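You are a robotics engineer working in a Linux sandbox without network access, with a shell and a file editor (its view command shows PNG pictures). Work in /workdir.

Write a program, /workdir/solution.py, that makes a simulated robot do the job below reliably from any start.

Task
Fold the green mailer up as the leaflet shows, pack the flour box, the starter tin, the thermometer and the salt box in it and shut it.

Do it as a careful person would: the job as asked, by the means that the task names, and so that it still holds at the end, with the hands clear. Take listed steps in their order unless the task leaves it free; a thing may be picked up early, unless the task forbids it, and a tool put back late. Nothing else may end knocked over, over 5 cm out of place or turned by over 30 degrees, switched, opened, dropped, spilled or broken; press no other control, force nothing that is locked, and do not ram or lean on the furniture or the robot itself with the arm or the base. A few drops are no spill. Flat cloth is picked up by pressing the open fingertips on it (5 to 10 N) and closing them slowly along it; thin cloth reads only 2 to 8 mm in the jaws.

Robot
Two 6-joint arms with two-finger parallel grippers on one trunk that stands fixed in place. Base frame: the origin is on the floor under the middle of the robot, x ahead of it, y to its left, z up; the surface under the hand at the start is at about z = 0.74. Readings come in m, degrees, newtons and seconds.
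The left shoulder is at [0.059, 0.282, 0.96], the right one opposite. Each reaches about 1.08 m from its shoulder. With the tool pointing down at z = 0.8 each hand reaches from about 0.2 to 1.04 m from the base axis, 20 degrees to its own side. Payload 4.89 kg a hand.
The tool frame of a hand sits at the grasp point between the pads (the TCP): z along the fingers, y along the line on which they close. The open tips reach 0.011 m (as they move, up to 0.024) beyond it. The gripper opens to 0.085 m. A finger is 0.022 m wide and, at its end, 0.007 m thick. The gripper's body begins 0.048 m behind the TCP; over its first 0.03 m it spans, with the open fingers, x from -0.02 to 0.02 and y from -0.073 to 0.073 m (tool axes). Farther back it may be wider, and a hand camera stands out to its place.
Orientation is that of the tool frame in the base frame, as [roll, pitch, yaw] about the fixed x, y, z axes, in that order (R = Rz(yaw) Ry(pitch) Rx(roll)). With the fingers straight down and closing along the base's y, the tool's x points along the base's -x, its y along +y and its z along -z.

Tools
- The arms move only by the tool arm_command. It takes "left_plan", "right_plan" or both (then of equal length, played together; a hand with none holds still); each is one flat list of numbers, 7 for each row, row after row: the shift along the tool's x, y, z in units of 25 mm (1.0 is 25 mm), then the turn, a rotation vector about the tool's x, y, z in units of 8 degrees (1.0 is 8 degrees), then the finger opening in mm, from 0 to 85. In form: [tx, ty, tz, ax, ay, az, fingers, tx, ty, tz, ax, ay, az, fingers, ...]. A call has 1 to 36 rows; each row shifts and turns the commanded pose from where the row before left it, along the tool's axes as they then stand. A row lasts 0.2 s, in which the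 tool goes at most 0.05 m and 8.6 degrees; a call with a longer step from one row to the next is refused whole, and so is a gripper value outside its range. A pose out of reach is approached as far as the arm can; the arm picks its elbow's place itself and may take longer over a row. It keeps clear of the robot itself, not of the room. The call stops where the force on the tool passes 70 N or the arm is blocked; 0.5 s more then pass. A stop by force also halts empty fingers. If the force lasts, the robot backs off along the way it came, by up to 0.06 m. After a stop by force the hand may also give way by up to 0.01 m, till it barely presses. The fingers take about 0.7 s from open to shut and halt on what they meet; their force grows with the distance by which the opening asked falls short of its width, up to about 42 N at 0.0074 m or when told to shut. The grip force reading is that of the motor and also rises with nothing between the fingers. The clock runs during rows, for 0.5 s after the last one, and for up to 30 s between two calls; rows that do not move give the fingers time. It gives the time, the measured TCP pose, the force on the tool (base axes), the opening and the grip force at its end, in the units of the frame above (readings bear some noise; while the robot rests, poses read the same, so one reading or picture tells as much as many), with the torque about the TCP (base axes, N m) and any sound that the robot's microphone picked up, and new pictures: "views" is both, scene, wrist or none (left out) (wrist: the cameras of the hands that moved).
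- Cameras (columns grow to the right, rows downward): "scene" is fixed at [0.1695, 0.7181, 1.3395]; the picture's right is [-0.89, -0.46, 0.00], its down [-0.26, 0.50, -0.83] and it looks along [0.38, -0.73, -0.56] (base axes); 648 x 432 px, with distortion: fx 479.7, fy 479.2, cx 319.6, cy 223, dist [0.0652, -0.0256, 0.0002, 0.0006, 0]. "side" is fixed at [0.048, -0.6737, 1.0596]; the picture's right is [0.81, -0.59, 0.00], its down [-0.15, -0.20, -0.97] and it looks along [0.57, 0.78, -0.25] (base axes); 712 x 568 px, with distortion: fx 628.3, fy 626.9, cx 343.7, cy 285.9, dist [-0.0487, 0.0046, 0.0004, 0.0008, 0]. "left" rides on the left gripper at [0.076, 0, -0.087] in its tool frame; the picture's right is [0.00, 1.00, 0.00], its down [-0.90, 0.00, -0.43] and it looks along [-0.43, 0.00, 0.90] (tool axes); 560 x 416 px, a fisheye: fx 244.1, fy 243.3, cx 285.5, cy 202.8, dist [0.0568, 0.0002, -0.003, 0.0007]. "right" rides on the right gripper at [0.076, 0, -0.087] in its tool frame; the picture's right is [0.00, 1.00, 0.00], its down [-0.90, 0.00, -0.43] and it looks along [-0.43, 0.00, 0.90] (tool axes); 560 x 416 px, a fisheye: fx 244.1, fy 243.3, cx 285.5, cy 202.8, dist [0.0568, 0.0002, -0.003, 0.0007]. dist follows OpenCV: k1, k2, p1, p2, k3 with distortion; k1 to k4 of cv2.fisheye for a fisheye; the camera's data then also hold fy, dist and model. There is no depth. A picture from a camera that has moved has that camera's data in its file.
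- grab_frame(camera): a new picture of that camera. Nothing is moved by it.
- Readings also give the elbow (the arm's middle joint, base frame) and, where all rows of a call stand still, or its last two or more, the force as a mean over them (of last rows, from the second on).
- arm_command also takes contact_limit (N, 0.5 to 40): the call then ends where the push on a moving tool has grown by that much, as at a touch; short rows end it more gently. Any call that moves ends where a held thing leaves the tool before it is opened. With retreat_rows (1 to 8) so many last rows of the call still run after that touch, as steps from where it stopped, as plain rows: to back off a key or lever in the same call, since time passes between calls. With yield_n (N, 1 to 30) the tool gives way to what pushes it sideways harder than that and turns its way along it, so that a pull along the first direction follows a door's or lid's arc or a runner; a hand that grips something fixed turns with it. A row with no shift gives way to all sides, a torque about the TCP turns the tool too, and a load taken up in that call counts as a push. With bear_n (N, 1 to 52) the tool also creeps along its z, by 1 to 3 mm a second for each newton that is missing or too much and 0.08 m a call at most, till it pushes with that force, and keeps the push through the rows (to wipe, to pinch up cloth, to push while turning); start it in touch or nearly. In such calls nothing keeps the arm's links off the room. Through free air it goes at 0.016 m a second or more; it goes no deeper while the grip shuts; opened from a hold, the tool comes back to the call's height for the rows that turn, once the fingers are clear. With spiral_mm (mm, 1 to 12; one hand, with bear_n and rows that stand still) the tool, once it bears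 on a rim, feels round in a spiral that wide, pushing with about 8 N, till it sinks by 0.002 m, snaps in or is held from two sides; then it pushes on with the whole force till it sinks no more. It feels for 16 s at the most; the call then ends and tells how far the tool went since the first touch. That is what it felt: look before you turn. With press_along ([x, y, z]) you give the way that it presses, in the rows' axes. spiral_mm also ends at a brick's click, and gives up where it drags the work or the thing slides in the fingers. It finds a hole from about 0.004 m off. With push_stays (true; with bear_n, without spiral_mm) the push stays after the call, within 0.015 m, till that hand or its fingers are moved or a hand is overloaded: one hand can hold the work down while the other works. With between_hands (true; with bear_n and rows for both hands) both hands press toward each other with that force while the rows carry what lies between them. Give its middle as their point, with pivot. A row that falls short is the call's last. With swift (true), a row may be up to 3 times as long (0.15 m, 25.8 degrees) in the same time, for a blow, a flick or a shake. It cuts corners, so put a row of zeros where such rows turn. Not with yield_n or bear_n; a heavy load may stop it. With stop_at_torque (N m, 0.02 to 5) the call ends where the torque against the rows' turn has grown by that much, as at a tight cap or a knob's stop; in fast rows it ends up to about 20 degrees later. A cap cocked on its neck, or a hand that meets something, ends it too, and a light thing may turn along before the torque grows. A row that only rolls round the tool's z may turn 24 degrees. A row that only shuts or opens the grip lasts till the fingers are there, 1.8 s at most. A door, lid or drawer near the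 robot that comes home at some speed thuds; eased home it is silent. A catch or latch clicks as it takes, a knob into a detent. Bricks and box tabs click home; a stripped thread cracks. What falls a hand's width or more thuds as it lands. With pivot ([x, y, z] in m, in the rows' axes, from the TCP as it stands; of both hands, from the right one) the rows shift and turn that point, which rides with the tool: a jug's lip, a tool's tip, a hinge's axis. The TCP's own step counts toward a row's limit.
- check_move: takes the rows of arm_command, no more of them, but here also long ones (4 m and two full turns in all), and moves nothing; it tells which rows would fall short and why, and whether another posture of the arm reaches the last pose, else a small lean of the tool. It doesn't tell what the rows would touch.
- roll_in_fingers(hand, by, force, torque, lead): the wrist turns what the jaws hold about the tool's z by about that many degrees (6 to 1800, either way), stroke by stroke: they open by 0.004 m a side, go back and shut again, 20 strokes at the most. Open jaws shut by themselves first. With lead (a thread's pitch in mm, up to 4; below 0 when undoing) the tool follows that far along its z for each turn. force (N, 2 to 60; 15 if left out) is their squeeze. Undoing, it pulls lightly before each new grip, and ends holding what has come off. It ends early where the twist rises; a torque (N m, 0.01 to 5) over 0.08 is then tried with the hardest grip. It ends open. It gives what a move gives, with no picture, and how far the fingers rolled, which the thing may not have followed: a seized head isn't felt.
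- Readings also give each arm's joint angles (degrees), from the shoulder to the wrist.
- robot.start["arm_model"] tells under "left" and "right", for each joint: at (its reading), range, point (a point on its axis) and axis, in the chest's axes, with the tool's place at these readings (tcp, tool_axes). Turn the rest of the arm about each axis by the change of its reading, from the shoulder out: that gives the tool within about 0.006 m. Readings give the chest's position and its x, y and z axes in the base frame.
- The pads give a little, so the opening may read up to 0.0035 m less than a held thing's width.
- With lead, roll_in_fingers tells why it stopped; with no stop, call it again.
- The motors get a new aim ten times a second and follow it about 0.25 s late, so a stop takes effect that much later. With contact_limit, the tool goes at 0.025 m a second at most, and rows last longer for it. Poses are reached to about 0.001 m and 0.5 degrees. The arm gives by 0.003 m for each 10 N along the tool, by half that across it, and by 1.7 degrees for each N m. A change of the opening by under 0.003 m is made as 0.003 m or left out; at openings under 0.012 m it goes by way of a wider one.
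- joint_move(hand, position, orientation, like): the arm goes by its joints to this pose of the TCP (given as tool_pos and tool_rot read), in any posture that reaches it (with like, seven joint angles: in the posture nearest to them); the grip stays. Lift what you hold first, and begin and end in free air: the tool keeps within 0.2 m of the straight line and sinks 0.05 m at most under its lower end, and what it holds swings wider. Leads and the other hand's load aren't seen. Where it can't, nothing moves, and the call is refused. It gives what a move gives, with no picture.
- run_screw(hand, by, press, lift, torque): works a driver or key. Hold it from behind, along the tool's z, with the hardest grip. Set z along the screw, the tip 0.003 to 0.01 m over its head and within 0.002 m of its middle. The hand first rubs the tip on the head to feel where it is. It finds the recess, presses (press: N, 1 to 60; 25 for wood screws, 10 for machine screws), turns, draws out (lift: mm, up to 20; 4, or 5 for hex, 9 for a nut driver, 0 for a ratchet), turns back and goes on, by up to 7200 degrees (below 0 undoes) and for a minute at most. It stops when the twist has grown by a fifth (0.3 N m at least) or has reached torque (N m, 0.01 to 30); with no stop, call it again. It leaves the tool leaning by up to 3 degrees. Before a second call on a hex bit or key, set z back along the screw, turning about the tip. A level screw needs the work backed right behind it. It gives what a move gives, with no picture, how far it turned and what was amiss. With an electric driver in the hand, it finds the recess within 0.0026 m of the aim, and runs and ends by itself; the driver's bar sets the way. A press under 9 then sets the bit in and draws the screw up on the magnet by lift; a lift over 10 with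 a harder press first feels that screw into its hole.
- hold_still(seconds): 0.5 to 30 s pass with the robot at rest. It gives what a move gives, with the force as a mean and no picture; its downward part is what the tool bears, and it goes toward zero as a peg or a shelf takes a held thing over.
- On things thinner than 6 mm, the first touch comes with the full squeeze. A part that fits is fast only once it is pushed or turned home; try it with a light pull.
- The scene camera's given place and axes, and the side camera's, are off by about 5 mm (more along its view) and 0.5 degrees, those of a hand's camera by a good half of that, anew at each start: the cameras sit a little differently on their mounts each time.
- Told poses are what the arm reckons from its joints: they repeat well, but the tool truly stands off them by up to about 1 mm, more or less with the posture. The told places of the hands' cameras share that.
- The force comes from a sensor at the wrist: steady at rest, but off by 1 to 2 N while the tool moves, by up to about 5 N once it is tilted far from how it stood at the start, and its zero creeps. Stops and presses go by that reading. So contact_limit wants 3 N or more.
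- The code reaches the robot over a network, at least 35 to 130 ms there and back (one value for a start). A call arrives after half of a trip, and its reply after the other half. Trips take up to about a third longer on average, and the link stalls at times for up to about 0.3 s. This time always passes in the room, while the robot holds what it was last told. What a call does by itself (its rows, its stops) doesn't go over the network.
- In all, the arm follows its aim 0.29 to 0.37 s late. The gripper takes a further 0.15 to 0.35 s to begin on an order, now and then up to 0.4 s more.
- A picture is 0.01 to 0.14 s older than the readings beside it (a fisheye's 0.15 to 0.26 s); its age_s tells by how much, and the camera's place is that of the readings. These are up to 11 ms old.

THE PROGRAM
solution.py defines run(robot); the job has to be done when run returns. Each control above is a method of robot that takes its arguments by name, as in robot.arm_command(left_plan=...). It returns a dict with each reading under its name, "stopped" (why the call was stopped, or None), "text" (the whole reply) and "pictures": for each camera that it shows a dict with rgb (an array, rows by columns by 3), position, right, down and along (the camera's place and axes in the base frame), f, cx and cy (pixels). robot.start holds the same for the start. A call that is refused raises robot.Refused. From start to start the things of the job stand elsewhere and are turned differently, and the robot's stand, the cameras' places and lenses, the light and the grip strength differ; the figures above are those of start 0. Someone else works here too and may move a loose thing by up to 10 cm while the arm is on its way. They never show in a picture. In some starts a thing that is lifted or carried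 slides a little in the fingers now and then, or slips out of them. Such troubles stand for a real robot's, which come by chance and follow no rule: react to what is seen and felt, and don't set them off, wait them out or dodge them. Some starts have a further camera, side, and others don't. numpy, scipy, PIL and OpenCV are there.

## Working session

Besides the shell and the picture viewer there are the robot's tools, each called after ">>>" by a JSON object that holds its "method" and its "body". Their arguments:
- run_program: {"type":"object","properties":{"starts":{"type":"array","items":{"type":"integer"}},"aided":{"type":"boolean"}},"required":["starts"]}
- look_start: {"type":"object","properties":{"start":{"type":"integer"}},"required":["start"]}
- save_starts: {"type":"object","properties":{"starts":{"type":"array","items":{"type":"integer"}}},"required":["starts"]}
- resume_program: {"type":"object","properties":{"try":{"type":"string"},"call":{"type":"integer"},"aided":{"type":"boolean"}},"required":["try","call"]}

Start 0 reads:
time_s: 0.0
left_tool_pos: [0.5984, 0.2801, 1.0604]
left_tool_rot: [180.0, 0.0, 180.0]
left_contact_force: [0.0, 0.0, 0.0]
left_ft_torque: [0.0, 0.0, 0.0]
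left_opening: 0.0852
left_gripper_force: 0.0
left_joint angles: [0.6, 7.6, 0.0, 94.0, 101.6, 90.0, 0.6]
left_elbow: [0.1158, 0.412, 1.381]
right_tool_pos: [0.506, -0.2412, 1.0393]
right_tool_rot: [-180.0, 0.0, 180.0]
right_contact_force: [0.0, 0.0, 0.0]
right_ft_torque: [0.0, 0.0, 0.0]
right_opening: 0.0852
right_gripper_force: 0.1
right_joint angles: [5.6, -2.3, 0.0, 107.6, 105.3, 90.0, 5.6]
right_elbow: [0.042, -0.4151, 1.3851]
chest position: [0.0, -0.0001, 0.9601]
chest axes: [[1.0, 0.0, 0.0], [0.0, 1.0, 0.0], [0.0, 0.0, 1.0]]
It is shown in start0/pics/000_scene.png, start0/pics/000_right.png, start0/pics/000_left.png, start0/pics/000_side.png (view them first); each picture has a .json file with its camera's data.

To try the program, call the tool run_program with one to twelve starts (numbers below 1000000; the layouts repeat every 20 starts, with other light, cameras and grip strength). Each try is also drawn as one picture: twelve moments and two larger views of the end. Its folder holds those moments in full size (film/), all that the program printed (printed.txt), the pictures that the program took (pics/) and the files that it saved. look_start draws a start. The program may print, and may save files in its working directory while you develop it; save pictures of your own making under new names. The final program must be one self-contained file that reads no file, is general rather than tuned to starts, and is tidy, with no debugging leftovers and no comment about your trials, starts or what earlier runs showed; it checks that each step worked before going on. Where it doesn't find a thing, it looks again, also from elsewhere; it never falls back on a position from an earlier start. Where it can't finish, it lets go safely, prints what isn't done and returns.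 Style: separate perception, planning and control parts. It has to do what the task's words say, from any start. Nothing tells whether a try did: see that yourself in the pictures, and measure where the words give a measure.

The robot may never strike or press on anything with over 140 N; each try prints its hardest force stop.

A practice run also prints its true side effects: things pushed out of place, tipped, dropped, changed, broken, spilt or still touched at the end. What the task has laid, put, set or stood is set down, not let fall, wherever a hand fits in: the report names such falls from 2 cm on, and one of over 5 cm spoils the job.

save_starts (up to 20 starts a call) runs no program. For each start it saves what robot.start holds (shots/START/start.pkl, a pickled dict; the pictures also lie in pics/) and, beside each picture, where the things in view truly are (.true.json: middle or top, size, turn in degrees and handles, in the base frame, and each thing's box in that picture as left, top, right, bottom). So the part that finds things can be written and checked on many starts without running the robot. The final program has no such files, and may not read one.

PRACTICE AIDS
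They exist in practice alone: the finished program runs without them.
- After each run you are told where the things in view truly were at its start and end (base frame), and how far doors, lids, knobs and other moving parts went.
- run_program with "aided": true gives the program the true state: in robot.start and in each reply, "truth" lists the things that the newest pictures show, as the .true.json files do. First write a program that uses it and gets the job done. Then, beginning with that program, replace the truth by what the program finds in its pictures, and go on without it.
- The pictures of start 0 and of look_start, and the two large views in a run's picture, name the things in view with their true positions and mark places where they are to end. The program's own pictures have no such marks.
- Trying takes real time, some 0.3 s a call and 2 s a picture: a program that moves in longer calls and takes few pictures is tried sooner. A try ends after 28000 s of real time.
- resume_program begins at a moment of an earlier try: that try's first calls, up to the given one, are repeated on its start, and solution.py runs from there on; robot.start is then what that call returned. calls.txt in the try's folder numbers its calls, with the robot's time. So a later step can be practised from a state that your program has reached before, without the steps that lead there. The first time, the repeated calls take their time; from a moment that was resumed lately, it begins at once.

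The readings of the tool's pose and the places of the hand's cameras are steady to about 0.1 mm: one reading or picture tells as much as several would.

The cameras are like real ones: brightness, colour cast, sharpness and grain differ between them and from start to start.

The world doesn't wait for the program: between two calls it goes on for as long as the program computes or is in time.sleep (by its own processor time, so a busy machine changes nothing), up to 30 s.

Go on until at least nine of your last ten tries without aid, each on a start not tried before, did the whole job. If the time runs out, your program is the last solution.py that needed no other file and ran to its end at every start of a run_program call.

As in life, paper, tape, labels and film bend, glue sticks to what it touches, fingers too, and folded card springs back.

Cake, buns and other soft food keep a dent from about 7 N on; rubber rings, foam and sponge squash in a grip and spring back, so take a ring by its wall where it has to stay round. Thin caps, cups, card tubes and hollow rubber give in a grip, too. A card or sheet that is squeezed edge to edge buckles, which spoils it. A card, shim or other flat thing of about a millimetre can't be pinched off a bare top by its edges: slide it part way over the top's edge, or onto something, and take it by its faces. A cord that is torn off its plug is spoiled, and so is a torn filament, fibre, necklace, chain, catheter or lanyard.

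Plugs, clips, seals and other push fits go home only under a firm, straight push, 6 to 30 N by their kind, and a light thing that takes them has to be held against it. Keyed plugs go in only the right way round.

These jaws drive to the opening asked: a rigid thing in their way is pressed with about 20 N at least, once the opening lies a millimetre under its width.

```bash
cd /workdir; ls -laR . | head -50; nproc; free -g; python3 -c "import cv2, numpy, scipy; print(cv2.__version__, numpy.__version__, scipy.__version__)"
```

```text
.:
total 16
drwxr-xr-x  4 agent agent 4096 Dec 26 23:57 .
drwxr-xr-x 22 root  root  4096 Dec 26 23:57 ..
drwxr-xr-x  2 agent agent 4096 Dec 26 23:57 pics
drwxr-xr-x  3 agent agent 4096 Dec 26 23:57 start0

./pics:
total 8
drwxr-xr-x 2 agent agent 4096 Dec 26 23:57 .
drwxr-xr-x 4 agent agent 4096 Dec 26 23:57 ..

./start0:
total 12
drwxr-xr-x 3 agent agent 4096 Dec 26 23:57 .
drwxr-xr-x 4 agent agent 4096 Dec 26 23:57 ..
drwxr-xr-x 2 agent agent 4096 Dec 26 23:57 pics

./start0/pics:
total 1660
drwxr-xr-x 2 agent agent   4096 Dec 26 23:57 .
drwxr-xr-x 3 agent agent   4096 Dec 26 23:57 ..
-rw-r--r-- 1 agent agent    266 Jan  1  1970 000_left.json
-rw-r--r-- 1 agent agent 370078 Jan  1  1970 000_left.png
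-rw-r--r-- 1 agent agent    273 Jan  1  1970 000_right.json
-rw-r--r-- 1 agent agent 347675 Jan  1  1970 000_right.png
-rw-r--r-- 1 agent agent    276 Jan  1  1970 000_scene.json
-rw-r--r-- 1 agent agent 412868 Jan  1  1970 000_scene.png
-rw-r--r-- 1 agent agent    275 Jan  1  1970 000_side.json
-rw-r--r-- 1 agent agent 539379 Jan  1  1970 000_side.png
2
               total        used        free      shared  buff/cache   available
Mem:               3           0           3           0           0           3
Swap:              0           0           0
4.12.0 2.3.5 1.16.1
```

View /workdir/start0/pics/000_scene.png

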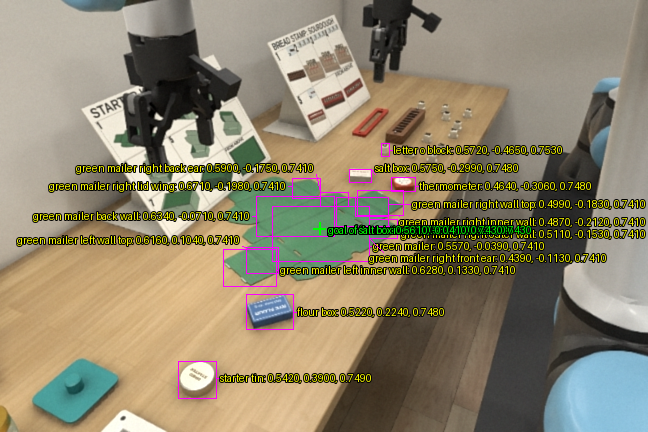

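View /workdir/start0/pics/000_side.png

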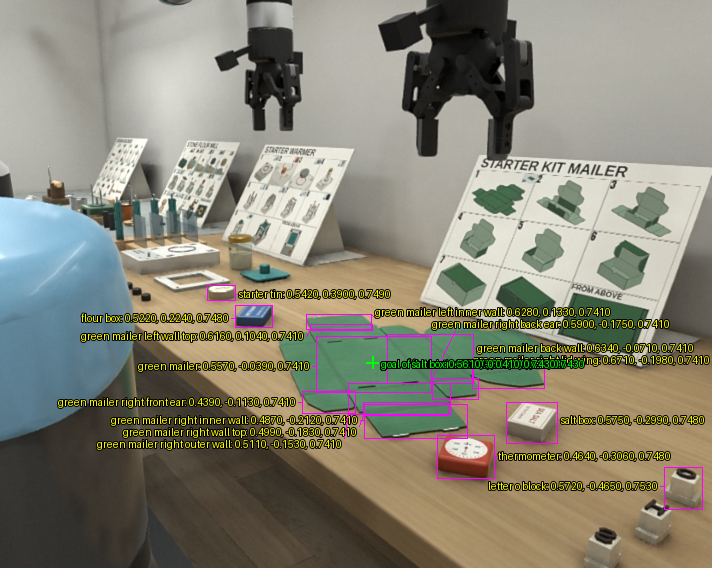

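View /workdir/start0/pics/000_left.png

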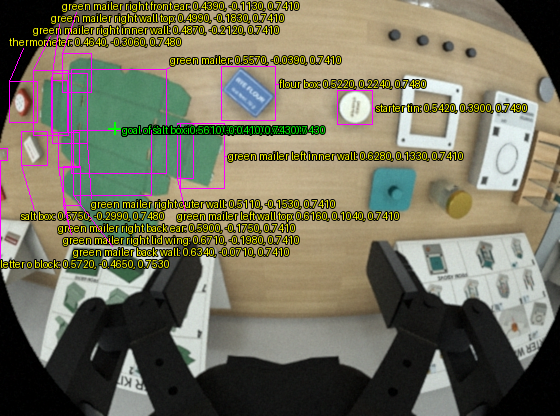

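View /workdir/start0/pics/000_right.png

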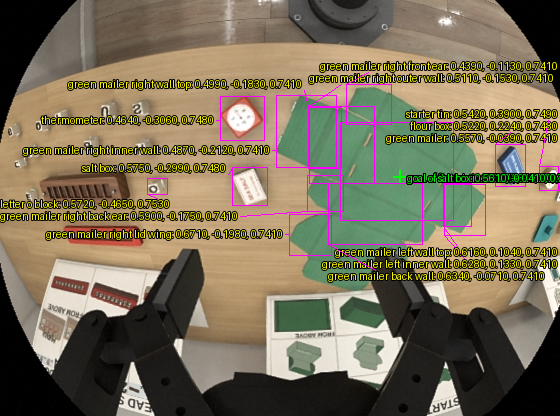

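>>> {"method": "save_starts", "body": {"starts": [0,1,2,3,4,5,6,7,8,9,10,11,12,13,14,15,16,17,18,19]}}

```text
shots/0: start.pkl, pics/000_scene.true.json, pics/000_right.true.json, pics/000_left.true.json, pics/000_side.true.json
shots/1: start.pkl, pics/000_scene.true.json, pics/000_right.true.json, pics/000_left.true.json, pics/000_side.true.json
shots/2: start.pkl, pics/000_scene.true.json, pics/000_right.true.json, pics/000_left.true.json, pics/000_side.true.json
shots/3: start.pkl, pics/000_scene.true.json, pics/000_right.true.json, pics/000_left.true.json, pics/000_side.true.json
shots/4: start.pkl, pics/000_scene.true.json, pics/000_right.true.json, pics/000_left.true.json, pics/000_side.true.json
shots/5: start.pkl, pics/000_scene.true.json, pics/000_right.true.json, pics/000_left.true.json, pics/000_side.true.json
shots/6: start.pkl, pics/000_scene.true.json, pics/000_right.true.json, pics/000_left.true.json, pics/000_side.true.json
shots/7: start.pkl, pics/000_scene.true.json, pics/000_right.true.json, pics/000_left.true.json, pics/000_side.true.json
shots/8: start.pkl, pics/000_scene.true.json, pics/000_right.true.json, pics/000_left.true.json, pics/000_side.true.json
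shots/9: start.pkl, pics/000_scene.true.json, pics/000_right.true.json, pics/000_left.true.json, pics/000_side.true.json
shots/10: start.pkl, pics/000_scene.true.json, pics/000_right.true.json, pics/000_left.true.json, pics/000_side.true.json
shots/11: start.pkl, pics/000_scene.true.json, pics/000_right.true.json, pics/000_left.true.json, pics/000_side.true.json
shots/12: start.pkl, pics/000_scene.true.json, pics/000_right.true.json, pics/000_left.true.json, pics/000_side.true.json
shots/13: start.pkl, pics/000_scene.true.json, pics/000_right.true.json, pics/000_left.true.json, pics/000_side.true.json
shots/14: start.pkl, pics/000_scene.true.json, pics/000_right.true.json, pics/000_left.true.json, pics/000_side.true.json
shots/15: start.pkl, pics/000_scene.true.json, pics/000_right.true.json, pics/000_left.true.json, pics/000_side.true.json
shots/16: start.pkl, pics/000_scene.true.json, pics/000_right.true.json, pics/000_left.true.json, pics/000_side.true.json
shots/17: start.pkl, pics/000_scene.true.json, pics/000_right.true.json, pics/000_left.true.json, pics/000_side.true.json
shots/18: start.pkl, pics/000_scene.true.json, pics/000_right.true.json, pics/000_left.true.json, pics/000_side.true.json
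shots/19: start.pkl, pics/000_scene.true.json, pics/000_right.true.json, pics/000_left.true.json, pics/000_side.true.json
```

```bash
cd /workdir; cat start0/pics/*.json; ls -R shots | head -40; pip list 2>/dev/null
```

```text
{"position": [0.5217, 0.2796, 1.1481], "right": [0.0004, 1.0, -0.0007], "down": [0.9023, 0.0, 0.431], "along": [0.431, -0.0008, -0.9023], "f": 244.1, "cx": 285.5, "cy": 202.8, "fy": 243.3, "dist": [0.0568, 0.0002, -0.003, 0.0007], "model": "fisheye", "age_s": 0.182}{"position": [0.4304, -0.2408, 1.1265], "right": [0.0006, 1.0, -0.0001], "down": [0.9024, -0.0005, 0.4309], "along": [0.4309, -0.0004, -0.9024], "f": 244.1, "cx": 285.5, "cy": 202.8, "fy": 243.3, "dist": [0.0568, 0.0002, -0.003, 0.0007], "model": "fisheye", "age_s": 0.178}{"position": [0.1695, 0.7181, 1.3395], "right": [-0.8885, -0.4589, 0.0], "down": [-0.2585, 0.5004, -0.8263], "along": [0.3792, -0.7342, -0.5632], "f": 479.7, "cx": 319.6, "cy": 223.0, "fy": 479.2, "dist": [0.0652, -0.0256, 0.0002, 0.0006, 0], "model": "radial", "age_s": 0.03}{"position": [0.048, -0.6737, 1.0596], "right": [0.8067, -0.591, 0.0], "down": [-0.1467, -0.2002, -0.9687], "along": [0.5725, 0.7814, -0.2482], "f": 628.3, "cx": 343.7, "cy": 285.9, "fy": 626.9, "dist": [-0.0487, 0.0046, 0.0004, 0.0008, 0], "model": "radial", "age_s": 0.041}shots:
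0
1
10
11
12
13
14
15
16
17
18
19
2
3
4
5
6
7
8
9

shots/0:
pics
start.pkl

shots/0/pics:
000_left.json
000_left.png
000_left.true.json
000_right.json
000_right.png
000_right.true.json
000_scene.json
000_scene.png
000_scene.true.json
000_side.json
000_side.png
000_side.true.json
```

```bash
cd /workdir; cat shots/0/pics/000_right.true.json; echo; cat shots/0/pics/000_scene.true.json; echo; python3 -c "
import pickle
d=pickle.load(open('shots/0/start.pkl','rb'))
for k,v in d.items():
    if k=='pictures': print({c:list(p.keys()) for c,p in v.items()})
    else: print(k,repr(v))
"; python3 -c "import matplotlib" ; python3 -c "import mujoco"; python3 -c "import numba"; which gcc
```

```text
{"time_s": 0.0, "things": [{"name": "green mailer", "centre": [0.557, -0.039, 0.741], "size": [0.186, 0.108, 0.003], "yaw": -112.0, "tilt": 0, "foot_top_z": [0.74, 0.743], "box": [340, 122, 453, 220]}, {"name": "flour box", "centre": [0.522, 0.224, 0.748], "size": [0.07, 0.046, 0.017], "yaw": 48.0, "tilt": 0, "foot_top_z": [0.74, 0.757], "box": [495, 144, 525, 186]}, {"name": "green mailer inside", "top": [0.561, -0.041, 0.743], "size": [0.142, 0.081], "yaw": -112.0}, {"name": "starter tin", "centre": [0.542, 0.39, 0.749], "size": [0.051, 0.051, 0.018], "yaw": -5.0, "tilt": 0, "foot_top_z": [0.74, 0.758], "box": [539, 166, 558, 190]}, {"name": "thermometer", "centre": [0.464, -0.306, 0.748], "size": [0.048, 0.048, 0.017], "yaw": 125.0, "tilt": 0, "foot_top_z": [0.74, 0.757], "box": [220, 96, 264, 140]}, {"name": "salt box", "centre": [0.575, -0.299, 0.748], "size": [0.055, 0.038, 0.017], "yaw": -159.0, "tilt": 0, "foot_top_z": [0.74, 0.757], "box": [232, 167, 267, 205]}, {"name": "green mailer right inner wall", "centre": [0.487, -0.212, 0.741], "handles": [[0.479, -0.231, 0.741]], "moves":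 "turns", "axis": [-0.92, 0.38, 0.0], "pivot": [0.497, -0.186, 0.741], "now": 0.0, "shut_open": [90.0, 0.0], "box": [276, 95, 336, 167]}, {"name": "green mailer right wall top", "centre": [0.499, -0.183, 0.741], "moves": "turns", "axis": [-0.92, 0.38, 0.0], "pivot": [0.5, -0.179, 0.741], "now": 0.0, "shut_open": [90.0, 0.0], "box": [308, 107, 341, 168]}, {"name": "green mailer right outer wall", "centre": [0.511, -0.153, 0.741], "moves": "turns", "axis": [-0.92, 0.38, 0.0], "pivot": [0.522, -0.126, 0.741], "now": -0.0, "shut_open": [90.0, 0.0], "box": [309, 106, 374, 183]}, {"name": "green mailer right back ear", "centre": [0.59, -0.175, 0.741], "handles": [[0.579, -0.191, 0.741]], "moves": "turns", "axis": [-0.92, 0.38, 0.0], "pivot": [0.601, -0.154, 0.741], "now": 0.0, "shut_open": [90.0, 0.0], "box": [307, 175, 343, 211]}, {"name": "green mailer right front ear", "centre": [0.439, -0.113, 0.741], "handles": [[0.435, -0.132, 0.741]], "moves": "turns", "axis": [-0.92, 0.38, 0.0], "pivot": [0.446, -0.091, 0.741], "now": -0.0, "shut_open": [90.0, 0.0], "box": [346, 84, 391, 124]}, {"name": "green mailer right lid wing", "centre": [0.671, -0.198, 0.741], "handles": [[0.674, -0.22, 0.741]], "moves": "turns", "axis": [-0.92, 0.38, 0.0], "pivot": [0.677, -0.177, 0.741], "now": 0.0, "shut_open": [90.0, 0.0], "box": [289, 214, 331, 255]}, {"name": "green mailer left inner wall", "centre": [0.628, 0.133, 0.741], "handles": [[0.636, 0.152, 0.741]], "moves": "turns", "axis": [0.92, -0.38, 0.0], "pivot": [0.618, 0.107, 0.741], "now": 0.0, "shut_open": [90.0, 0.0], "box": [444, 184, 485, 235]}, {"name": "green mailer left wall top", "centre": [0.616, 0.104, 0.741], "moves": "turns", "axis": [0.92, -0.38, 0.0], "pivot": [0.615, 0.101, 0.741], "now": 0.0, "shut_open": [90.0, 0.0], "box":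 [443, 183, 471, 226]}, {"name": "green mailer back wall", "centre": [0.634, -0.071, 0.741], "moves": "turns", "axis": [-0.38, -0.92, 0.0], "pivot": [0.607, -0.06, 0.741], "now": -0.0, "shut_open": [90.0, 0.0], "box": [328, 183, 422, 244]}, {"name": "letter o block", "centre": [0.572, -0.465, 0.753], "size": [0.017, 0.026, 0.027], "yaw": -170.0, "tilt": 0, "foot_top_z": [0.74, 0.767], "box": [147, 178, 167, 194]}]}
{"time_s": 0.0, "things": [{"name": "green mailer", "centre": [0.557, -0.039, 0.741], "size": [0.186, 0.108, 0.003], "yaw": -112.0, "tilt": 0, "foot_top_z": [0.74, 0.743], "box": [272, 206, 369, 261]}, {"name": "flour box", "centre": [0.522, 0.224, 0.748], "size": [0.07, 0.046, 0.017], "yaw": 48.0, "tilt": 0, "foot_top_z": [0.74, 0.757], "box": [246, 294, 293, 329]}, {"name": "green mailer inside", "top": [0.561, -0.041, 0.743], "size": [0.142, 0.081], "yaw": -112.0}, {"name": "starter tin", "centre": [0.542, 0.39, 0.749], "size": [0.051, 0.051, 0.018], "yaw": -5.0, "tilt": 0, "foot_top_z": [0.74, 0.758], "box": [178, 361, 216, 398]}, {"name": "thermometer", "centre": [0.464, -0.306, 0.748], "size": [0.048, 0.048, 0.017], "yaw": 125.0, "tilt": 0, "foot_top_z": [0.74, 0.757], "box": [391, 177, 415, 191]}, {"name": "salt box", "centre": [0.575, -0.299, 0.748], "size": [0.055, 0.038, 0.017], "yaw": -159.0, "tilt": 0, "foot_top_z": [0.74, 0.757], "box": [349, 169, 371, 182]}, {"name": "green mailer right inner wall", "centre": [0.487, -0.212, 0.741], "handles": [[0.479, -0.231, 0.741]], "moves": "turns", "axis": [-0.92, 0.38, 0.0], "pivot": [0.497, -0.186, 0.741], "now": 0.0, "shut_open": [90.0, 0.0], "box": [357, 190, 403, 215]}, {"name": "green mailer right wall top", "centre": [0.499, -0.183, 0.741], "moves": "turns", "axis": [-0.92, 0.38, 0.0], "pivot": [0.5,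 -0.179, 0.741], "now": 0.0, "shut_open": [90.0, 0.0], "box": [355, 197, 388, 216]}, {"name": "green mailer right outer wall", "centre": [0.511, -0.153, 0.741], "moves": "turns", "axis": [-0.92, 0.38, 0.0], "pivot": [0.522, -0.126, 0.741], "now": -0.0, "shut_open": [90.0, 0.0], "box": [336, 197, 388, 226]}, {"name": "green mailer right back ear", "centre": [0.59, -0.175, 0.741], "handles": [[0.579, -0.191, 0.741]], "moves": "turns", "axis": [-0.92, 0.38, 0.0], "pivot": [0.601, -0.154, 0.741], "now": 0.0, "shut_open": [90.0, 0.0], "box": [320, 192, 348, 206]}, {"name": "green mailer right front ear", "centre": [0.439, -0.113, 0.741], "handles": [[0.435, -0.132, 0.741]], "moves": "turns", "axis": [-0.92, 0.38, 0.0], "pivot": [0.446, -0.091, 0.741], "now": -0.0, "shut_open": [90.0, 0.0], "box": [369, 219, 397, 238]}, {"name": "green mailer right lid wing", "centre": [0.671, -0.198, 0.741], "handles": [[0.674, -0.22, 0.741]], "moves": "turns", "axis": [-0.92, 0.38, 0.0], "pivot": [0.677, -0.177, 0.741], "now": 0.0, "shut_open": [90.0, 0.0], "box": [292, 178, 320, 198]}, {"name": "green mailer left inner wall", "centre": [0.628, 0.133, 0.741], "handles": [[0.636, 0.152, 0.741]], "moves": "turns", "axis": [0.92, -0.38, 0.0], "pivot": [0.618, 0.107, 0.741], "now": 0.0, "shut_open": [90.0, 0.0], "box": [223, 249, 276, 286]}, {"name": "green mailer left wall top", "centre": [0.616, 0.104, 0.741], "moves": "turns", "axis": [0.92, -0.38, 0.0], "pivot": [0.615, 0.101, 0.741], "now": 0.0, "shut_open": [90.0, 0.0], "box": [246, 247, 278, 273]}, {"name": "green mailer back wall", "centre": [0.634, -0.071, 0.741], "moves": "turns", "axis": [-0.38, -0.92, 0.0], "pivot": [0.607, -0.06, 0.741], "now": -0.0, "shut_open": [90.0, 0.0], "box": [256, 196, 334, 236]}, {"name": "letter o block",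 "centre": [0.572, -0.465, 0.753], "size": [0.017, 0.026, 0.027], "yaw": -170.0, "tilt": 0, "foot_top_z": [0.74, 0.767], "box": [381, 143, 389, 156]}]}
stopped None
text 'time_s: 0.0\nleft_tool_pos: [0.5984, 0.2801, 1.0604]\nleft_tool_rot: [180.0, 0.0, 180.0]\nleft_contact_force: [0.0, 0.0, 0.0]\nleft_ft_torque: [0.0, 0.0, 0.0]\nleft_opening: 0.0852\nleft_gripper_force: 0.0\nleft_joint angles: [0.6, 7.6, 0.0, 94.0, 101.6, 90.0, 0.6]\nleft_elbow: [0.1158, 0.412, 1.381]\nright_tool_pos: [0.506, -0.2412, 1.0393]\nright_tool_rot: [-180.0, 0.0, 180.0]\nright_contact_force: [0.0, 0.0, 0.0]\nright_ft_torque: [0.0, 0.0, 0.0]\nright_opening: 0.0852\nright_gripper_force: 0.1\nright_joint angles: [5.6, -2.3, 0.0, 107.6, 105.3, 90.0, 5.6]\nright_elbow: [0.042, -0.4151, 1.3851]\nchest position: [0.0, -0.0001, 0.9601]\nchest axes: [[1.0, 0.0, 0.0], [0.0, 1.0, 0.0], [0.0, 0.0, 1.0]]'
time_s 0.0
left_tool_pos [0.5984, 0.2801, 1.0604]
left_tool_rot [180.0, 0.0, 180.0]
left_contact_force [0.0, 0.0, 0.0]
left_ft_torque [0.0, 0.0, 0.0]
left_opening 0.0852
left_gripper_force 0.0
left_joint angles [0.6, 7.6, 0.0, 94.0, 101.6, 90.0, 0.6]
left_elbow [0.1158, 0.412, 1.381]
right_tool_pos [0.506, -0.2412, 1.0393]
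right_tool_rot [-180.0, 0.0, 180.0]
right_contact_force [0.0, 0.0, 0.0]
right_ft_torque [0.0, 0.0, 0.0]
right_opening 0.0852
right_gripper_force 0.1
right_joint angles [5.6, -2.3, 0.0, 107.6, 105.3, 90.0, 5.6]
right_elbow [0.042, -0.4151, 1.3851]
chest position [0.0, -0.0001, 0.9601]
chest axes [[1.0, 0.0, 0.0], [0.0, 1.0, 0.0], [0.0, 0.0, 1.0]]
{'scene': ['position', 'right', 'down', 'along', 'f', 'cx', 'cy', 'fy', 'dist', 'model', 'age_s', 'rgb'], 'right': ['position', 'right', 'down', 'along', 'f', 'cx', 'cy', 'fy', 'dist', 'model', 'age_s', 'rgb'], 'left': ['position', 'right', 'down', 'along', 'f', 'cx', 'cy', 'fy', 'dist', 'model', 'age_s', 'rgb'], 'side': ['position', 'right', 'down', 'along', 'f', 'cx', 'cy', 'fy', 'dist', 'model', 'age_s', 'rgb']}
arm_model {'left': {'at': [0.6, 7.55, 0.0, 94.03, 101.58, 89.98, 0.61], 'range': [[-170.0, 170.0], [-95.0, 112.0], [0.0, 0.0], [2.0, 164.0], [-66.0, 273.0], [-170.0, 170.0], [-175.0, 175.0]], 'point': [[0.06, 0.42, 0.0], [0.0586, 0.282, 0.0], [0.0586, 0.282, 0.0], [0.1158, 0.4124, 0.4213], [0.4998, 0.4084, 0.3426], [0.4984, 0.2814, 0.3426], [0.5984, 0.2803, 0.2426]], 'axis': [[0.0, 0.0, -1.0], [0.0105, 0.9999, 0.0], [0.0, 0.0, 0.0], [0.0105, 0.9999, 0.0], [-0.0105, -0.9999, 0.0], [0.9999, -0.0105, -0.0001], [0.0001, 0.0003, 1.0]], 'slides': [False, False, False, False, False, False, False], 'tcp': [0.5984, 0.2803, 0.1005], 'tool_axes': [[-1.0, -0.0001, 0.0001], [-0.0001, 1.0, -0.0003], [-0.0001, -0.0003, -1.0]]}, 'right': {'at': [5.62, -2.28, 0.0, 107.58, 105.3, 89.98, 5.63], 'range': [[-170.0, 170.0], [-95.0, 112.0], [0.0, 0.0], [2.0, 164.0], [-66.0, 273.0], [-170.0, 170.0], [-175.0, 175.0]], 'point': [[0.06, -0.42, 0.0], [0.0465, -0.2827, 0.0], [0.0465, -0.2827, 0.0], [0.0425, -0.4147, 0.4247], [0.4188, -0.3776, 0.3212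], [0.4063, -0.2512, 0.3212], [0.5059, -0.2414, 0.2212]], 'axis': [[0.0, 0.0, 1.0], [-0.098, 0.9952, 0.0], [0.0, 0.0, 0.0], [-0.098, 0.9952, 0.0], [0.098, -0.9952, 0.0], [-0.9952, -0.098, 0.0], [-0.0001, 0.0004, -1.0]], 'slides': [False, False, False, False, False, False, False], 'tcp': [0.5058, -0.2414, 0.0792], 'tool_axes': [[-1.0, 0.0, 0.0001], [0.0, 1.0, 0.0004], [-0.0001, 0.0004, -1.0]]}}Traceback (most recent call last):
  File "<string>", line 1, in <module>
    import matplotlib
ModuleNotFoundError: No module named 'matplotlib'
Traceback (most recent call last):
  File "<string>", line 1, in <module>
    import numba
ModuleNotFoundError: No module named 'numba'
which: no gcc in (/usr/local/sbin:/usr/local/bin:/usr/sbin:/usr/bin:/sbin:/bin)
```

```bash
cd /workdir; mkdir -p tmp; python3 -c "
import cv2
a=cv2.imread('shots/0/pics/000_side.png')
cv2.imwrite('tmp/a.png',cv2.resize(a[140:380,410:712],None,fx=4.5,fy=4.5,interpolation=cv2.INTER_CUBIC))
a=cv2.imread('shots/0/pics/000_right.png')
cv2.imwrite('tmp/b.png',cv2.resize(a[60:300,200:560],None,fx=4,fy=4,interpolation=cv2.INTER_CUBIC))
"
```

```text
(no output)
```

View /workdir/tmp/a.png

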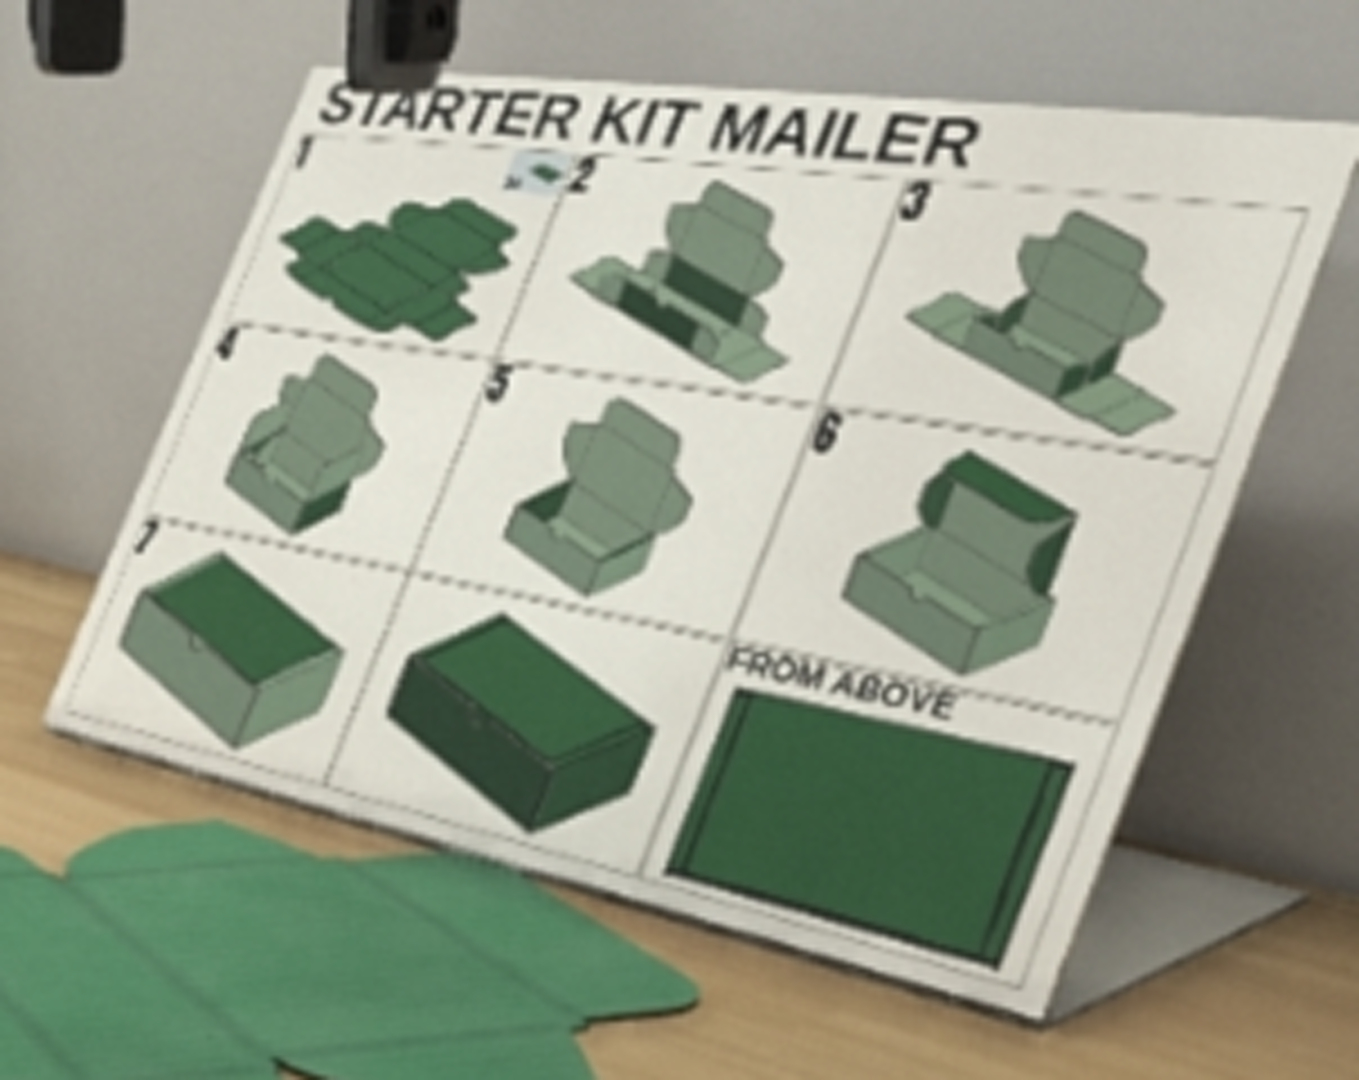

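View /workdir/tmp/b.png

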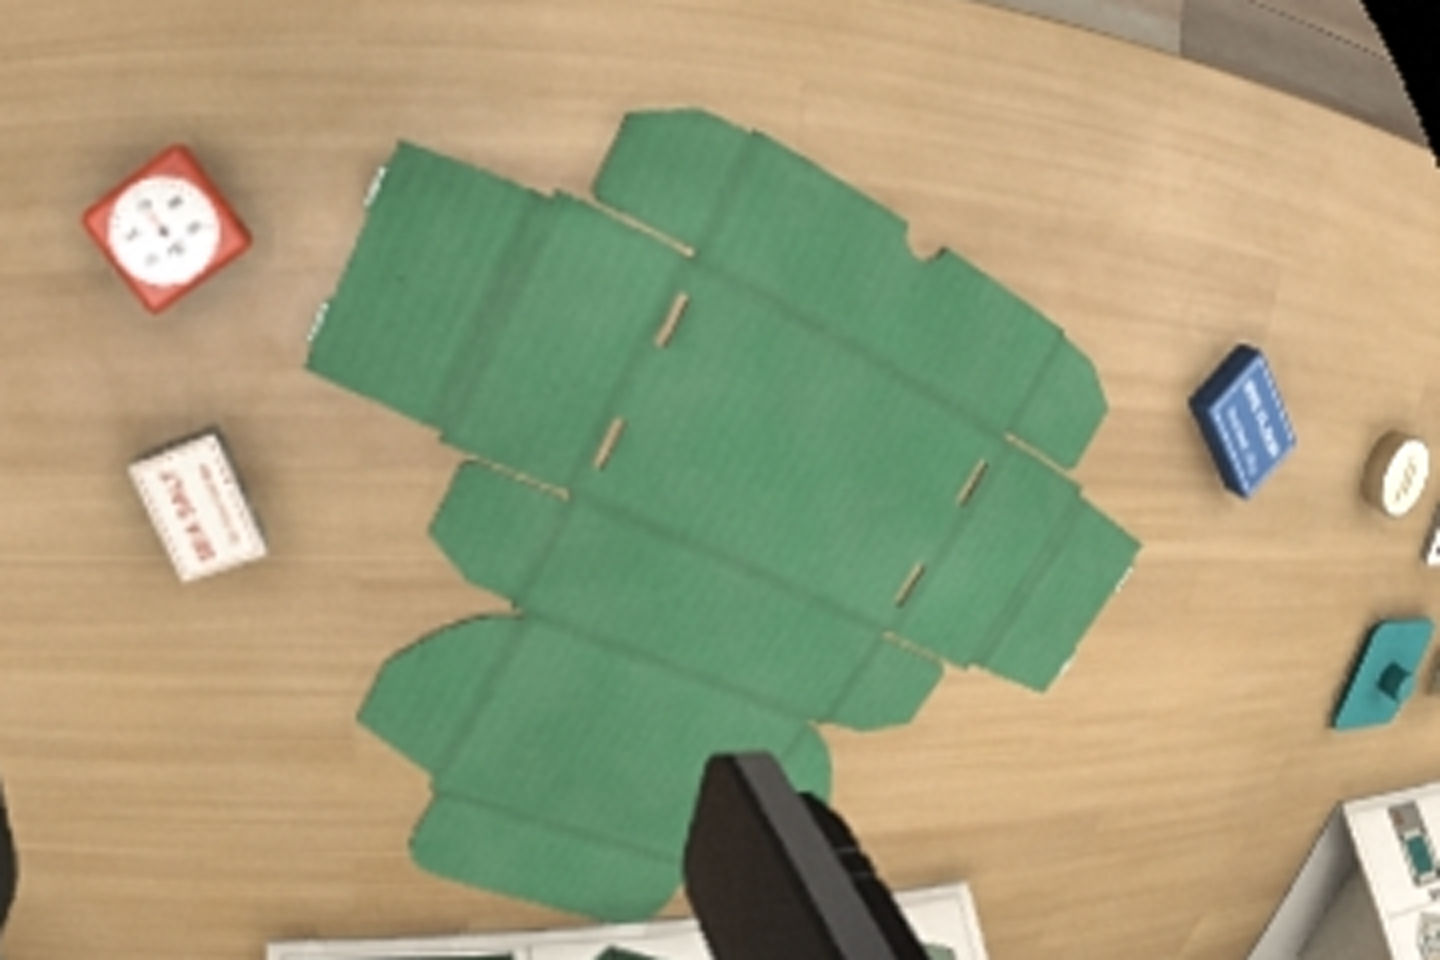

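```bash
cd /workdir; cat > tmp/ov.py <<'E'
import json,glob,pickle,cv2,numpy as np
ims=[]
for s in range(20):
    T={}
    for f in glob.glob(f'shots/{s}/pics/*.true.json'):
        for t in json.load(open(f))['things']: T[t['name']]=t
    d=pickle.load(open(f'shots/{s}/start.pkl','rb'))
    print(s,list(d['pictures'].keys()),d['left_tool_pos'],d['right_tool_pos'],d['chest position'],d['pictures']['scene']['position'])
    for n in ['green mailer','green mailer inside','flour box','starter tin','thermometer','salt box']:
        t=T.get(n)
        if t: print('    ',n,t.get('centre',t.get('top')),t['size'],t['yaw'])
    print('    other',[n for n in T if 'mailer' not in n and n not in ('flour box','starter tin','thermometer','salt box')])
    ims.append(cv2.imread(f'shots/{s}/pics/000_scene.png'))
ims=[cv2.resize(i,(486,324)) for i in ims]
cv2.imwrite('tmp/a.png',np.vstack([np.hstack(ims[i*4:i*4+4]) for i in range(5)]))
E
python3 tmp/ov.py
```

```text
0 ['scene', 'right', 'left', 'side'] [0.5984, 0.2801, 1.0604] [0.506, -0.2412, 1.0393] [0.0, -0.0001, 0.9601] [0.1695 0.7181 1.3395]
     green mailer [0.557, -0.039, 0.741] [0.186, 0.108, 0.003] -112.0
     green mailer inside [0.561, -0.041, 0.743] [0.142, 0.081] -112.0
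     flour box [0.522, 0.224, 0.748] [0.07, 0.046, 0.017] 48.0
     starter tin [0.542, 0.39, 0.749] [0.051, 0.051, 0.018] -5.0
     thermometer [0.464, -0.306, 0.748] [0.048, 0.048, 0.017] 125.0
     salt box [0.575, -0.299, 0.748] [0.055, 0.038, 0.017] -159.0
    other ['letter o block']
1 ['scene', 'right', 'left', 'side'] [0.5471, 0.233, 1.0211] [0.6227, -0.2783, 0.9797] [0.0001, 0.0001, 0.96] [0.012  0.8884 1.5593]
     green mailer [0.541, -0.031, 0.741] [0.186, 0.108, 0.003] -55.0
     green mailer inside [0.544, -0.029, 0.743] [0.142, 0.081] -55.0
     flour box [0.617, 0.242, 0.748] [0.07, 0.046, 0.017] 71.0
     starter tin [0.411, 0.227, 0.749] [0.051, 0.051, 0.018] 147.0
     thermometer [0.613, -0.281, 0.748] [0.048, 0.048, 0.017] -43.0
     salt box [0.431, -0.244, 0.748] [0.055, 0.038, 0.017] 23.0
    other ['letter o block', 'letter h block']
2 ['scene', 'right', 'left', 'side'] [0.6057, 0.2461, 0.9906] [0.5744, -0.2877, 1.0192] [-0.0001, 0.0002, 0.9601] [ 0.7271 -0.74    1.3758]
     green mailer [0.611, -0.046, 0.741] [0.186, 0.108, 0.003] -67.0
     green mailer inside [0.615, -0.044, 0.743] [0.142, 0.081] -67.0
     flour box [0.587, 0.331, 0.748] [0.07, 0.046, 0.017] 40.0
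     starter tin [0.746, 0.195, 0.749] [0.051, 0.051, 0.018] -158.0
     thermometer [0.649, -0.324, 0.748] [0.048, 0.048, 0.017] -124.0
     salt box [0.538, -0.276, 0.748] [0.055, 0.038, 0.017] 65.0
    other ['letter s block']
3 ['scene', 'right', 'left', 'side'] [0.6467, 0.3731, 1.035] [0.6872, -0.2378, 1.0174] [-0.0, 0.0, 0.9599] [ 1.0109 -0.4433  1.5213]
     green mailer [0.565, 0.069, 0.741] [0.186, 0.108, 0.003] -104.0
     green mailer inside [0.569, 0.068, 0.743] [0.142, 0.081] -104.0
     flour box [0.829, 0.209, 0.748] [0.07, 0.046, 0.017] -154.0
     starter tin [0.522, 0.322, 0.749] [0.051, 0.051, 0.018] -66.0
     thermometer [0.686, -0.211, 0.748] [0.048, 0.048, 0.017] -141.0
     salt box [0.548, -0.249, 0.748] [0.055, 0.038, 0.017] -168.0
    other ['letter o block', 'letter h block', 'post cap', 'letter s block']
4 ['scene', 'right', 'left', 'side'] [0.6321, 0.313, 1.026] [0.6297, -0.1764, 1.051] [0.0001, 0.0001, 0.9601] [1.0159 0.5881 1.4985]
     green mailer [0.588, 0.01, 0.741] [0.186, 0.108, 0.003] -72.0
     green mailer inside [0.592, 0.012, 0.743] [0.142, 0.081] -72.0
     flour box [0.642, 0.309, 0.748] [0.07, 0.046, 0.017] -124.0
     starter tin [0.536, 0.394, 0.749] [0.051, 0.051, 0.018] -150.0
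     thermometer [0.762, -0.197, 0.748] [0.048, 0.048, 0.017] -154.0
     salt box [0.623, -0.252, 0.748] [0.055, 0.038, 0.017] -169.0
    other []
5 ['scene', 'right', 'left', 'side'] [0.5554, 0.0767, 1.0785] [0.5734, -0.3513, 1.0364] [0.0002, -0.0001, 0.96] [ 0.1396 -0.7243  1.4582]
     green mailer [0.472, -0.103, 0.741] [0.186, 0.108, 0.003] -120.0
     green mailer inside [0.475, -0.105, 0.743] [0.142, 0.081] -120.0
     flour box [0.605, 0.179, 0.748] [0.07, 0.046, 0.017] -83.0
     starter tin [0.5, 0.181, 0.749] [0.051, 0.051, 0.018] -81.0
     thermometer [0.547, -0.456, 0.748] [0.048, 0.048, 0.017] 9.0
     salt box [0.404, -0.379, 0.748] [0.055, 0.038, 0.017] -89.0
    other ['letter o block']
6 ['scene', 'right', 'left', 'side'] [0.5995, 0.3902, 1.0357] [0.5174, -0.2154, 1.0091] [-0.0001, 0.0001, 0.9599] [ 0.8494 -0.5093  1.4745]
     green mailer [0.443, 0.016, 0.741] [0.186, 0.108, 0.003] -86.0
     green mailer inside [0.447, 0.016, 0.743] [0.142, 0.081] -86.0
     flour box [0.625, 0.364, 0.748] [0.07, 0.046, 0.017] -142.0
     starter tin [0.515, 0.294, 0.749] [0.051, 0.051, 0.018] 5.0
     thermometer [0.668, -0.25, 0.748] [0.048, 0.048, 0.017] -13.0
     salt box [0.661, -0.152, 0.748] [0.055, 0.038, 0.017] -171.0
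    other ['letter o block', 'letter h block', 'warmer lid', 'letter s block']
7 ['scene', 'right', 'left', 'side'] [0.5334, 0.1734, 1.0491] [0.5628, -0.3633, 1.0237] [-0.0002, -0.0, 0.9599] [0.289  0.6192 1.3649]
     green mailer [0.63, -0.059, 0.741] [0.186, 0.108, 0.003] -57.0
     green mailer inside [0.634, -0.057, 0.743] [0.142, 0.081] -57.0
     flour box [0.751, 0.212, 0.748] [0.07, 0.046, 0.017] 155.0
     starter tin [0.578, 0.237, 0.749] [0.051, 0.051, 0.018] -50.0
     thermometer [0.679, -0.295, 0.748] [0.048, 0.048, 0.017] 82.0
     salt box [0.708, -0.402, 0.748] [0.055, 0.038, 0.017] -162.0
    other ['letter s block', 'letter h block', 'letter o block', 'letter u block', 'letter r block']
8 ['scene', 'right', 'left', 'side'] [0.6612, 0.3965, 0.9862] [0.6548, -0.1857, 1.052] [0.0002, -0.0, 0.9599] [0.3594 0.4824 1.6234]
     green mailer [0.596, 0.07, 0.741] [0.186, 0.108, 0.003] -94.0
     green mailer inside [0.6, 0.069, 0.743] [0.142, 0.081] -94.0
     flour box [0.644, 0.379, 0.748] [0.07, 0.046, 0.017] 33.0
     starter tin [0.761, 0.351, 0.749] [0.051, 0.051, 0.018] -107.0
     thermometer [0.61, -0.239, 0.748] [0.048, 0.048, 0.017] -54.0
     salt box [0.779, -0.243, 0.748] [0.055, 0.038, 0.017] -149.0
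    other ['post cap', 'warmer lid', 'top frame']
9 ['scene', 'right', 'left', 'side'] [0.5304, 0.1806, 0.9827] [0.5865, -0.279, 0.9842] [-0.0001, -0.0001, 0.9601] [ 0.9679 -0.7181  1.3919]
     green mailer [0.635, 0.044, 0.741] [0.186, 0.108, 0.003] -107.0
     green mailer inside [0.639, 0.043, 0.743] [0.142, 0.081] -107.0
     flour box [0.861, 0.242, 0.748] [0.07, 0.046, 0.017] -133.0
     starter tin [0.601, 0.293, 0.749] [0.051, 0.051, 0.018] -132.0
     thermometer [0.574, -0.353, 0.748] [0.048, 0.048, 0.017] -30.0
     salt box [0.753, -0.315, 0.748] [0.055, 0.038, 0.017] -24.0
    other ['letter s block', 'letter h block']
10 ['scene', 'right', 'left', 'side'] [0.5877, 0.2502, 1.0463] [0.5604, -0.3122, 1.0713] [-0.0002, 0.0, 0.96] [ 0.3152 -1.0287  1.5188]
     green mailer [0.537, -0.067, 0.741] [0.186, 0.108, 0.003] -98.0
     green mailer inside [0.541, -0.068, 0.743] [0.142, 0.081] -98.0
     flour box [0.8, 0.175, 0.748] [0.07, 0.046, 0.017] 128.0
     starter tin [0.605, 0.344, 0.749] [0.051, 0.051, 0.018] -12.0
     thermometer [0.689, -0.289, 0.748] [0.048, 0.048, 0.017] -23.0
     salt box [0.823, -0.267, 0.748] [0.055, 0.038, 0.017] -43.0
    other ['letter s block', 'letter h block', 'post cap']
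11 ['scene', 'right', 'left', 'side'] [0.7001, 0.3336, 1.0131] [0.6079, -0.3335, 1.0286] [0.0002, -0.0, 0.9601] [ 0.7346 -0.5007  1.6651]
     green mailer [0.54, 0.008, 0.741] [0.186, 0.108, 0.003] -71.0
     green mailer inside [0.543, 0.009, 0.743] [0.142, 0.081] -71.0
     flour box [0.486, 0.314, 0.748] [0.07, 0.046, 0.017] -147.0
     starter tin [0.385, 0.254, 0.749] [0.051, 0.051, 0.018] -99.0
     thermometer [0.487, -0.36, 0.748] [0.048, 0.048, 0.017] 47.0
     salt box [0.688, -0.338, 0.748] [0.055, 0.038, 0.017] 123.0
    other ['warmer lid', 'rye starter jar', 'letter o block', 'top frame', 'letter h block']
12 ['scene', 'right', 'left', 'side'] [0.5955, 0.2708, 1.0335] [0.6748, -0.2723, 1.0289] [0.0002, -0.0001, 0.9601] [ 0.2481 -1.0403  1.489 ]
     green mailer [0.458, 0.007, 0.741] [0.186, 0.108, 0.003] -94.0
     green mailer inside [0.462, 0.006, 0.743] [0.142, 0.081] -94.0
     flour box [0.681, 0.211, 0.748] [0.07, 0.046, 0.017] -172.0
     starter tin [0.499, 0.291, 0.749] [0.051, 0.051, 0.018] 22.0
     thermometer [0.447, -0.337, 0.748] [0.048, 0.048, 0.017] -156.0
     salt box [0.708, -0.146, 0.748] [0.055, 0.038, 0.017] -160.0
    other ['letter o block', 'warmer lid']
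13 ['scene', 'right', 'left', 'side'] [0.689, 0.2991, 1.0395] [0.5674, -0.2759, 0.9831] [-0.0, -0.0001, 0.9599] [ 0.8512 -0.3899  1.6516]
     green mailer [0.477, 0.023, 0.741] [0.186, 0.108, 0.003] -91.0
     green mailer inside [0.481, 0.022, 0.743] [0.142, 0.081] -91.0
     flour box [0.673, 0.245, 0.748] [0.07, 0.046, 0.017] -170.0
     starter tin [0.379, 0.282, 0.749] [0.051, 0.051, 0.018] 147.0
     thermometer [0.525, -0.288, 0.748] [0.048, 0.048, 0.017] 8.0
     salt box [0.377, -0.371, 0.748] [0.055, 0.038, 0.017] 166.0
    other ['letter o block', 'letter h block', 'warmer lid']
14 ['scene', 'right', 'left', 'side'] [0.6074, 0.3175, 0.9788] [0.6102, -0.1606, 1.0541] [-0.0001, -0.0, 0.9598] [ 0.0622 -0.4686  1.3386]
     green mailer [0.577, 0.071, 0.741] [0.186, 0.108, 0.003] -100.0
     green mailer inside [0.581, 0.071, 0.743] [0.142, 0.081] -100.0
     flour box [0.543, 0.403, 0.748] [0.07, 0.046, 0.017] -5.0
     starter tin [0.758, 0.244, 0.749] [0.051, 0.051, 0.018] -105.0
     thermometer [0.555, -0.292, 0.748] [0.048, 0.048, 0.017] -66.0
     salt box [0.713, -0.162, 0.748] [0.055, 0.038, 0.017] -177.0
    other ['post cap']
15 ['scene', 'right', 'left', 'side'] [0.6302, 0.2709, 0.9774] [0.5435, -0.1372, 1.0042] [-0.0001, -0.0001, 0.9603] [ 0.8007 -0.6105  1.4815]
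     green mailer [0.578, 0.039, 0.741] [0.186, 0.108, 0.003] -119.0
     green mailer inside [0.582, 0.037, 0.743] [0.142, 0.081] -119.0
     flour box [0.715, 0.319, 0.748] [0.07, 0.046, 0.017] -179.0
     starter tin [0.466, 0.387, 0.749] [0.051, 0.051, 0.018] -177.0
     thermometer [0.464, -0.288, 0.748] [0.048, 0.048, 0.017] 98.0
     salt box [0.623, -0.24, 0.748] [0.055, 0.038, 0.017] 56.0
    other []
16 ['scene', 'right', 'left', 'side'] [0.5388, 0.1548, 1.0624] [0.5272, -0.1897, 1.0205] [-0.0001, -0.0, 0.96] [0.1019 0.5917 1.345 ]
     green mailer [0.692, -0.007, 0.741] [0.186, 0.108, 0.003] -121.0
     green mailer inside [0.696, -0.009, 0.743] [0.142, 0.081] -121.0
     flour box [0.653, 0.217, 0.748] [0.07, 0.046, 0.017] -10.0
     starter tin [0.57, 0.33, 0.749] [0.051, 0.051, 0.018] 137.0
     thermometer [0.606, -0.296, 0.748] [0.048, 0.048, 0.017] 50.0
     salt box [0.783, -0.337, 0.748] [0.055, 0.038, 0.017] -45.0
    other []
17 ['scene', 'right', 'left', 'side'] [0.628, 0.3062, 0.9771] [0.6963, -0.39, 1.0646] [-0.0, 0.0001, 0.9599] [ 0.3044 -0.757   1.4166]
     green mailer [0.584, -0.083, 0.741] [0.186, 0.108, 0.003] -56.0
     green mailer inside [0.588, -0.081, 0.743] [0.142, 0.081] -56.0
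     flour box [0.76, 0.234, 0.748] [0.07, 0.046, 0.017] 91.0
     starter tin [0.545, 0.413, 0.749] [0.051, 0.051, 0.018] -149.0
     thermometer [0.519, -0.391, 0.748] [0.048, 0.048, 0.017] 59.0
     salt box [0.799, -0.161, 0.748] [0.055, 0.038, 0.017] -126.0
    other ['warmer lid', 'post cap', 'top frame', 'letter o block', 'letter h block', 'rye starter jar']
18 ['scene', 'right', 'left', 'side'] [0.5765, 0.2669, 1.028] [0.5205, -0.2079, 0.9964] [0.0001, 0.0001, 0.96] [-0.0386 -0.8798  1.5196]
     green mailer [0.577, -0.027, 0.741] [0.186, 0.108, 0.003] -48.0
     green mailer inside [0.58, -0.024, 0.743] [0.142, 0.081] -48.0
     flour box [0.762, 0.298, 0.748] [0.07, 0.046, 0.017] -152.0
     starter tin [0.528, 0.289, 0.749] [0.051, 0.051, 0.018] 89.0
     thermometer [0.701, -0.29, 0.748] [0.048, 0.048, 0.017] 23.0
     salt box [0.502, -0.243, 0.748] [0.055, 0.038, 0.017] 154.0
    other ['post cap']
19 ['scene', 'right', 'left', 'side'] [0.5738, 0.394, 0.9889] [0.5498, -0.1087, 1.0631] [-0.0001, -0.0002, 0.9601] [ 0.7903 -0.4825  1.471 ]
     green mailer [0.503, 0.104, 0.741] [0.186, 0.108, 0.003] -102.0
     green mailer inside [0.507, 0.103, 0.743] [0.142, 0.081] -102.0
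     flour box [0.435, 0.333, 0.748] [0.07, 0.046, 0.017] 108.0
     starter tin [0.75, 0.279, 0.749] [0.051, 0.051, 0.018] 108.0
     thermometer [0.598, -0.178, 0.748] [0.048, 0.048, 0.017] 80.0
     salt box [0.52, -0.199, 0.748] [0.055, 0.038, 0.017] -40.0
    other ['warmer lid', 'post cap', 'top frame']
```

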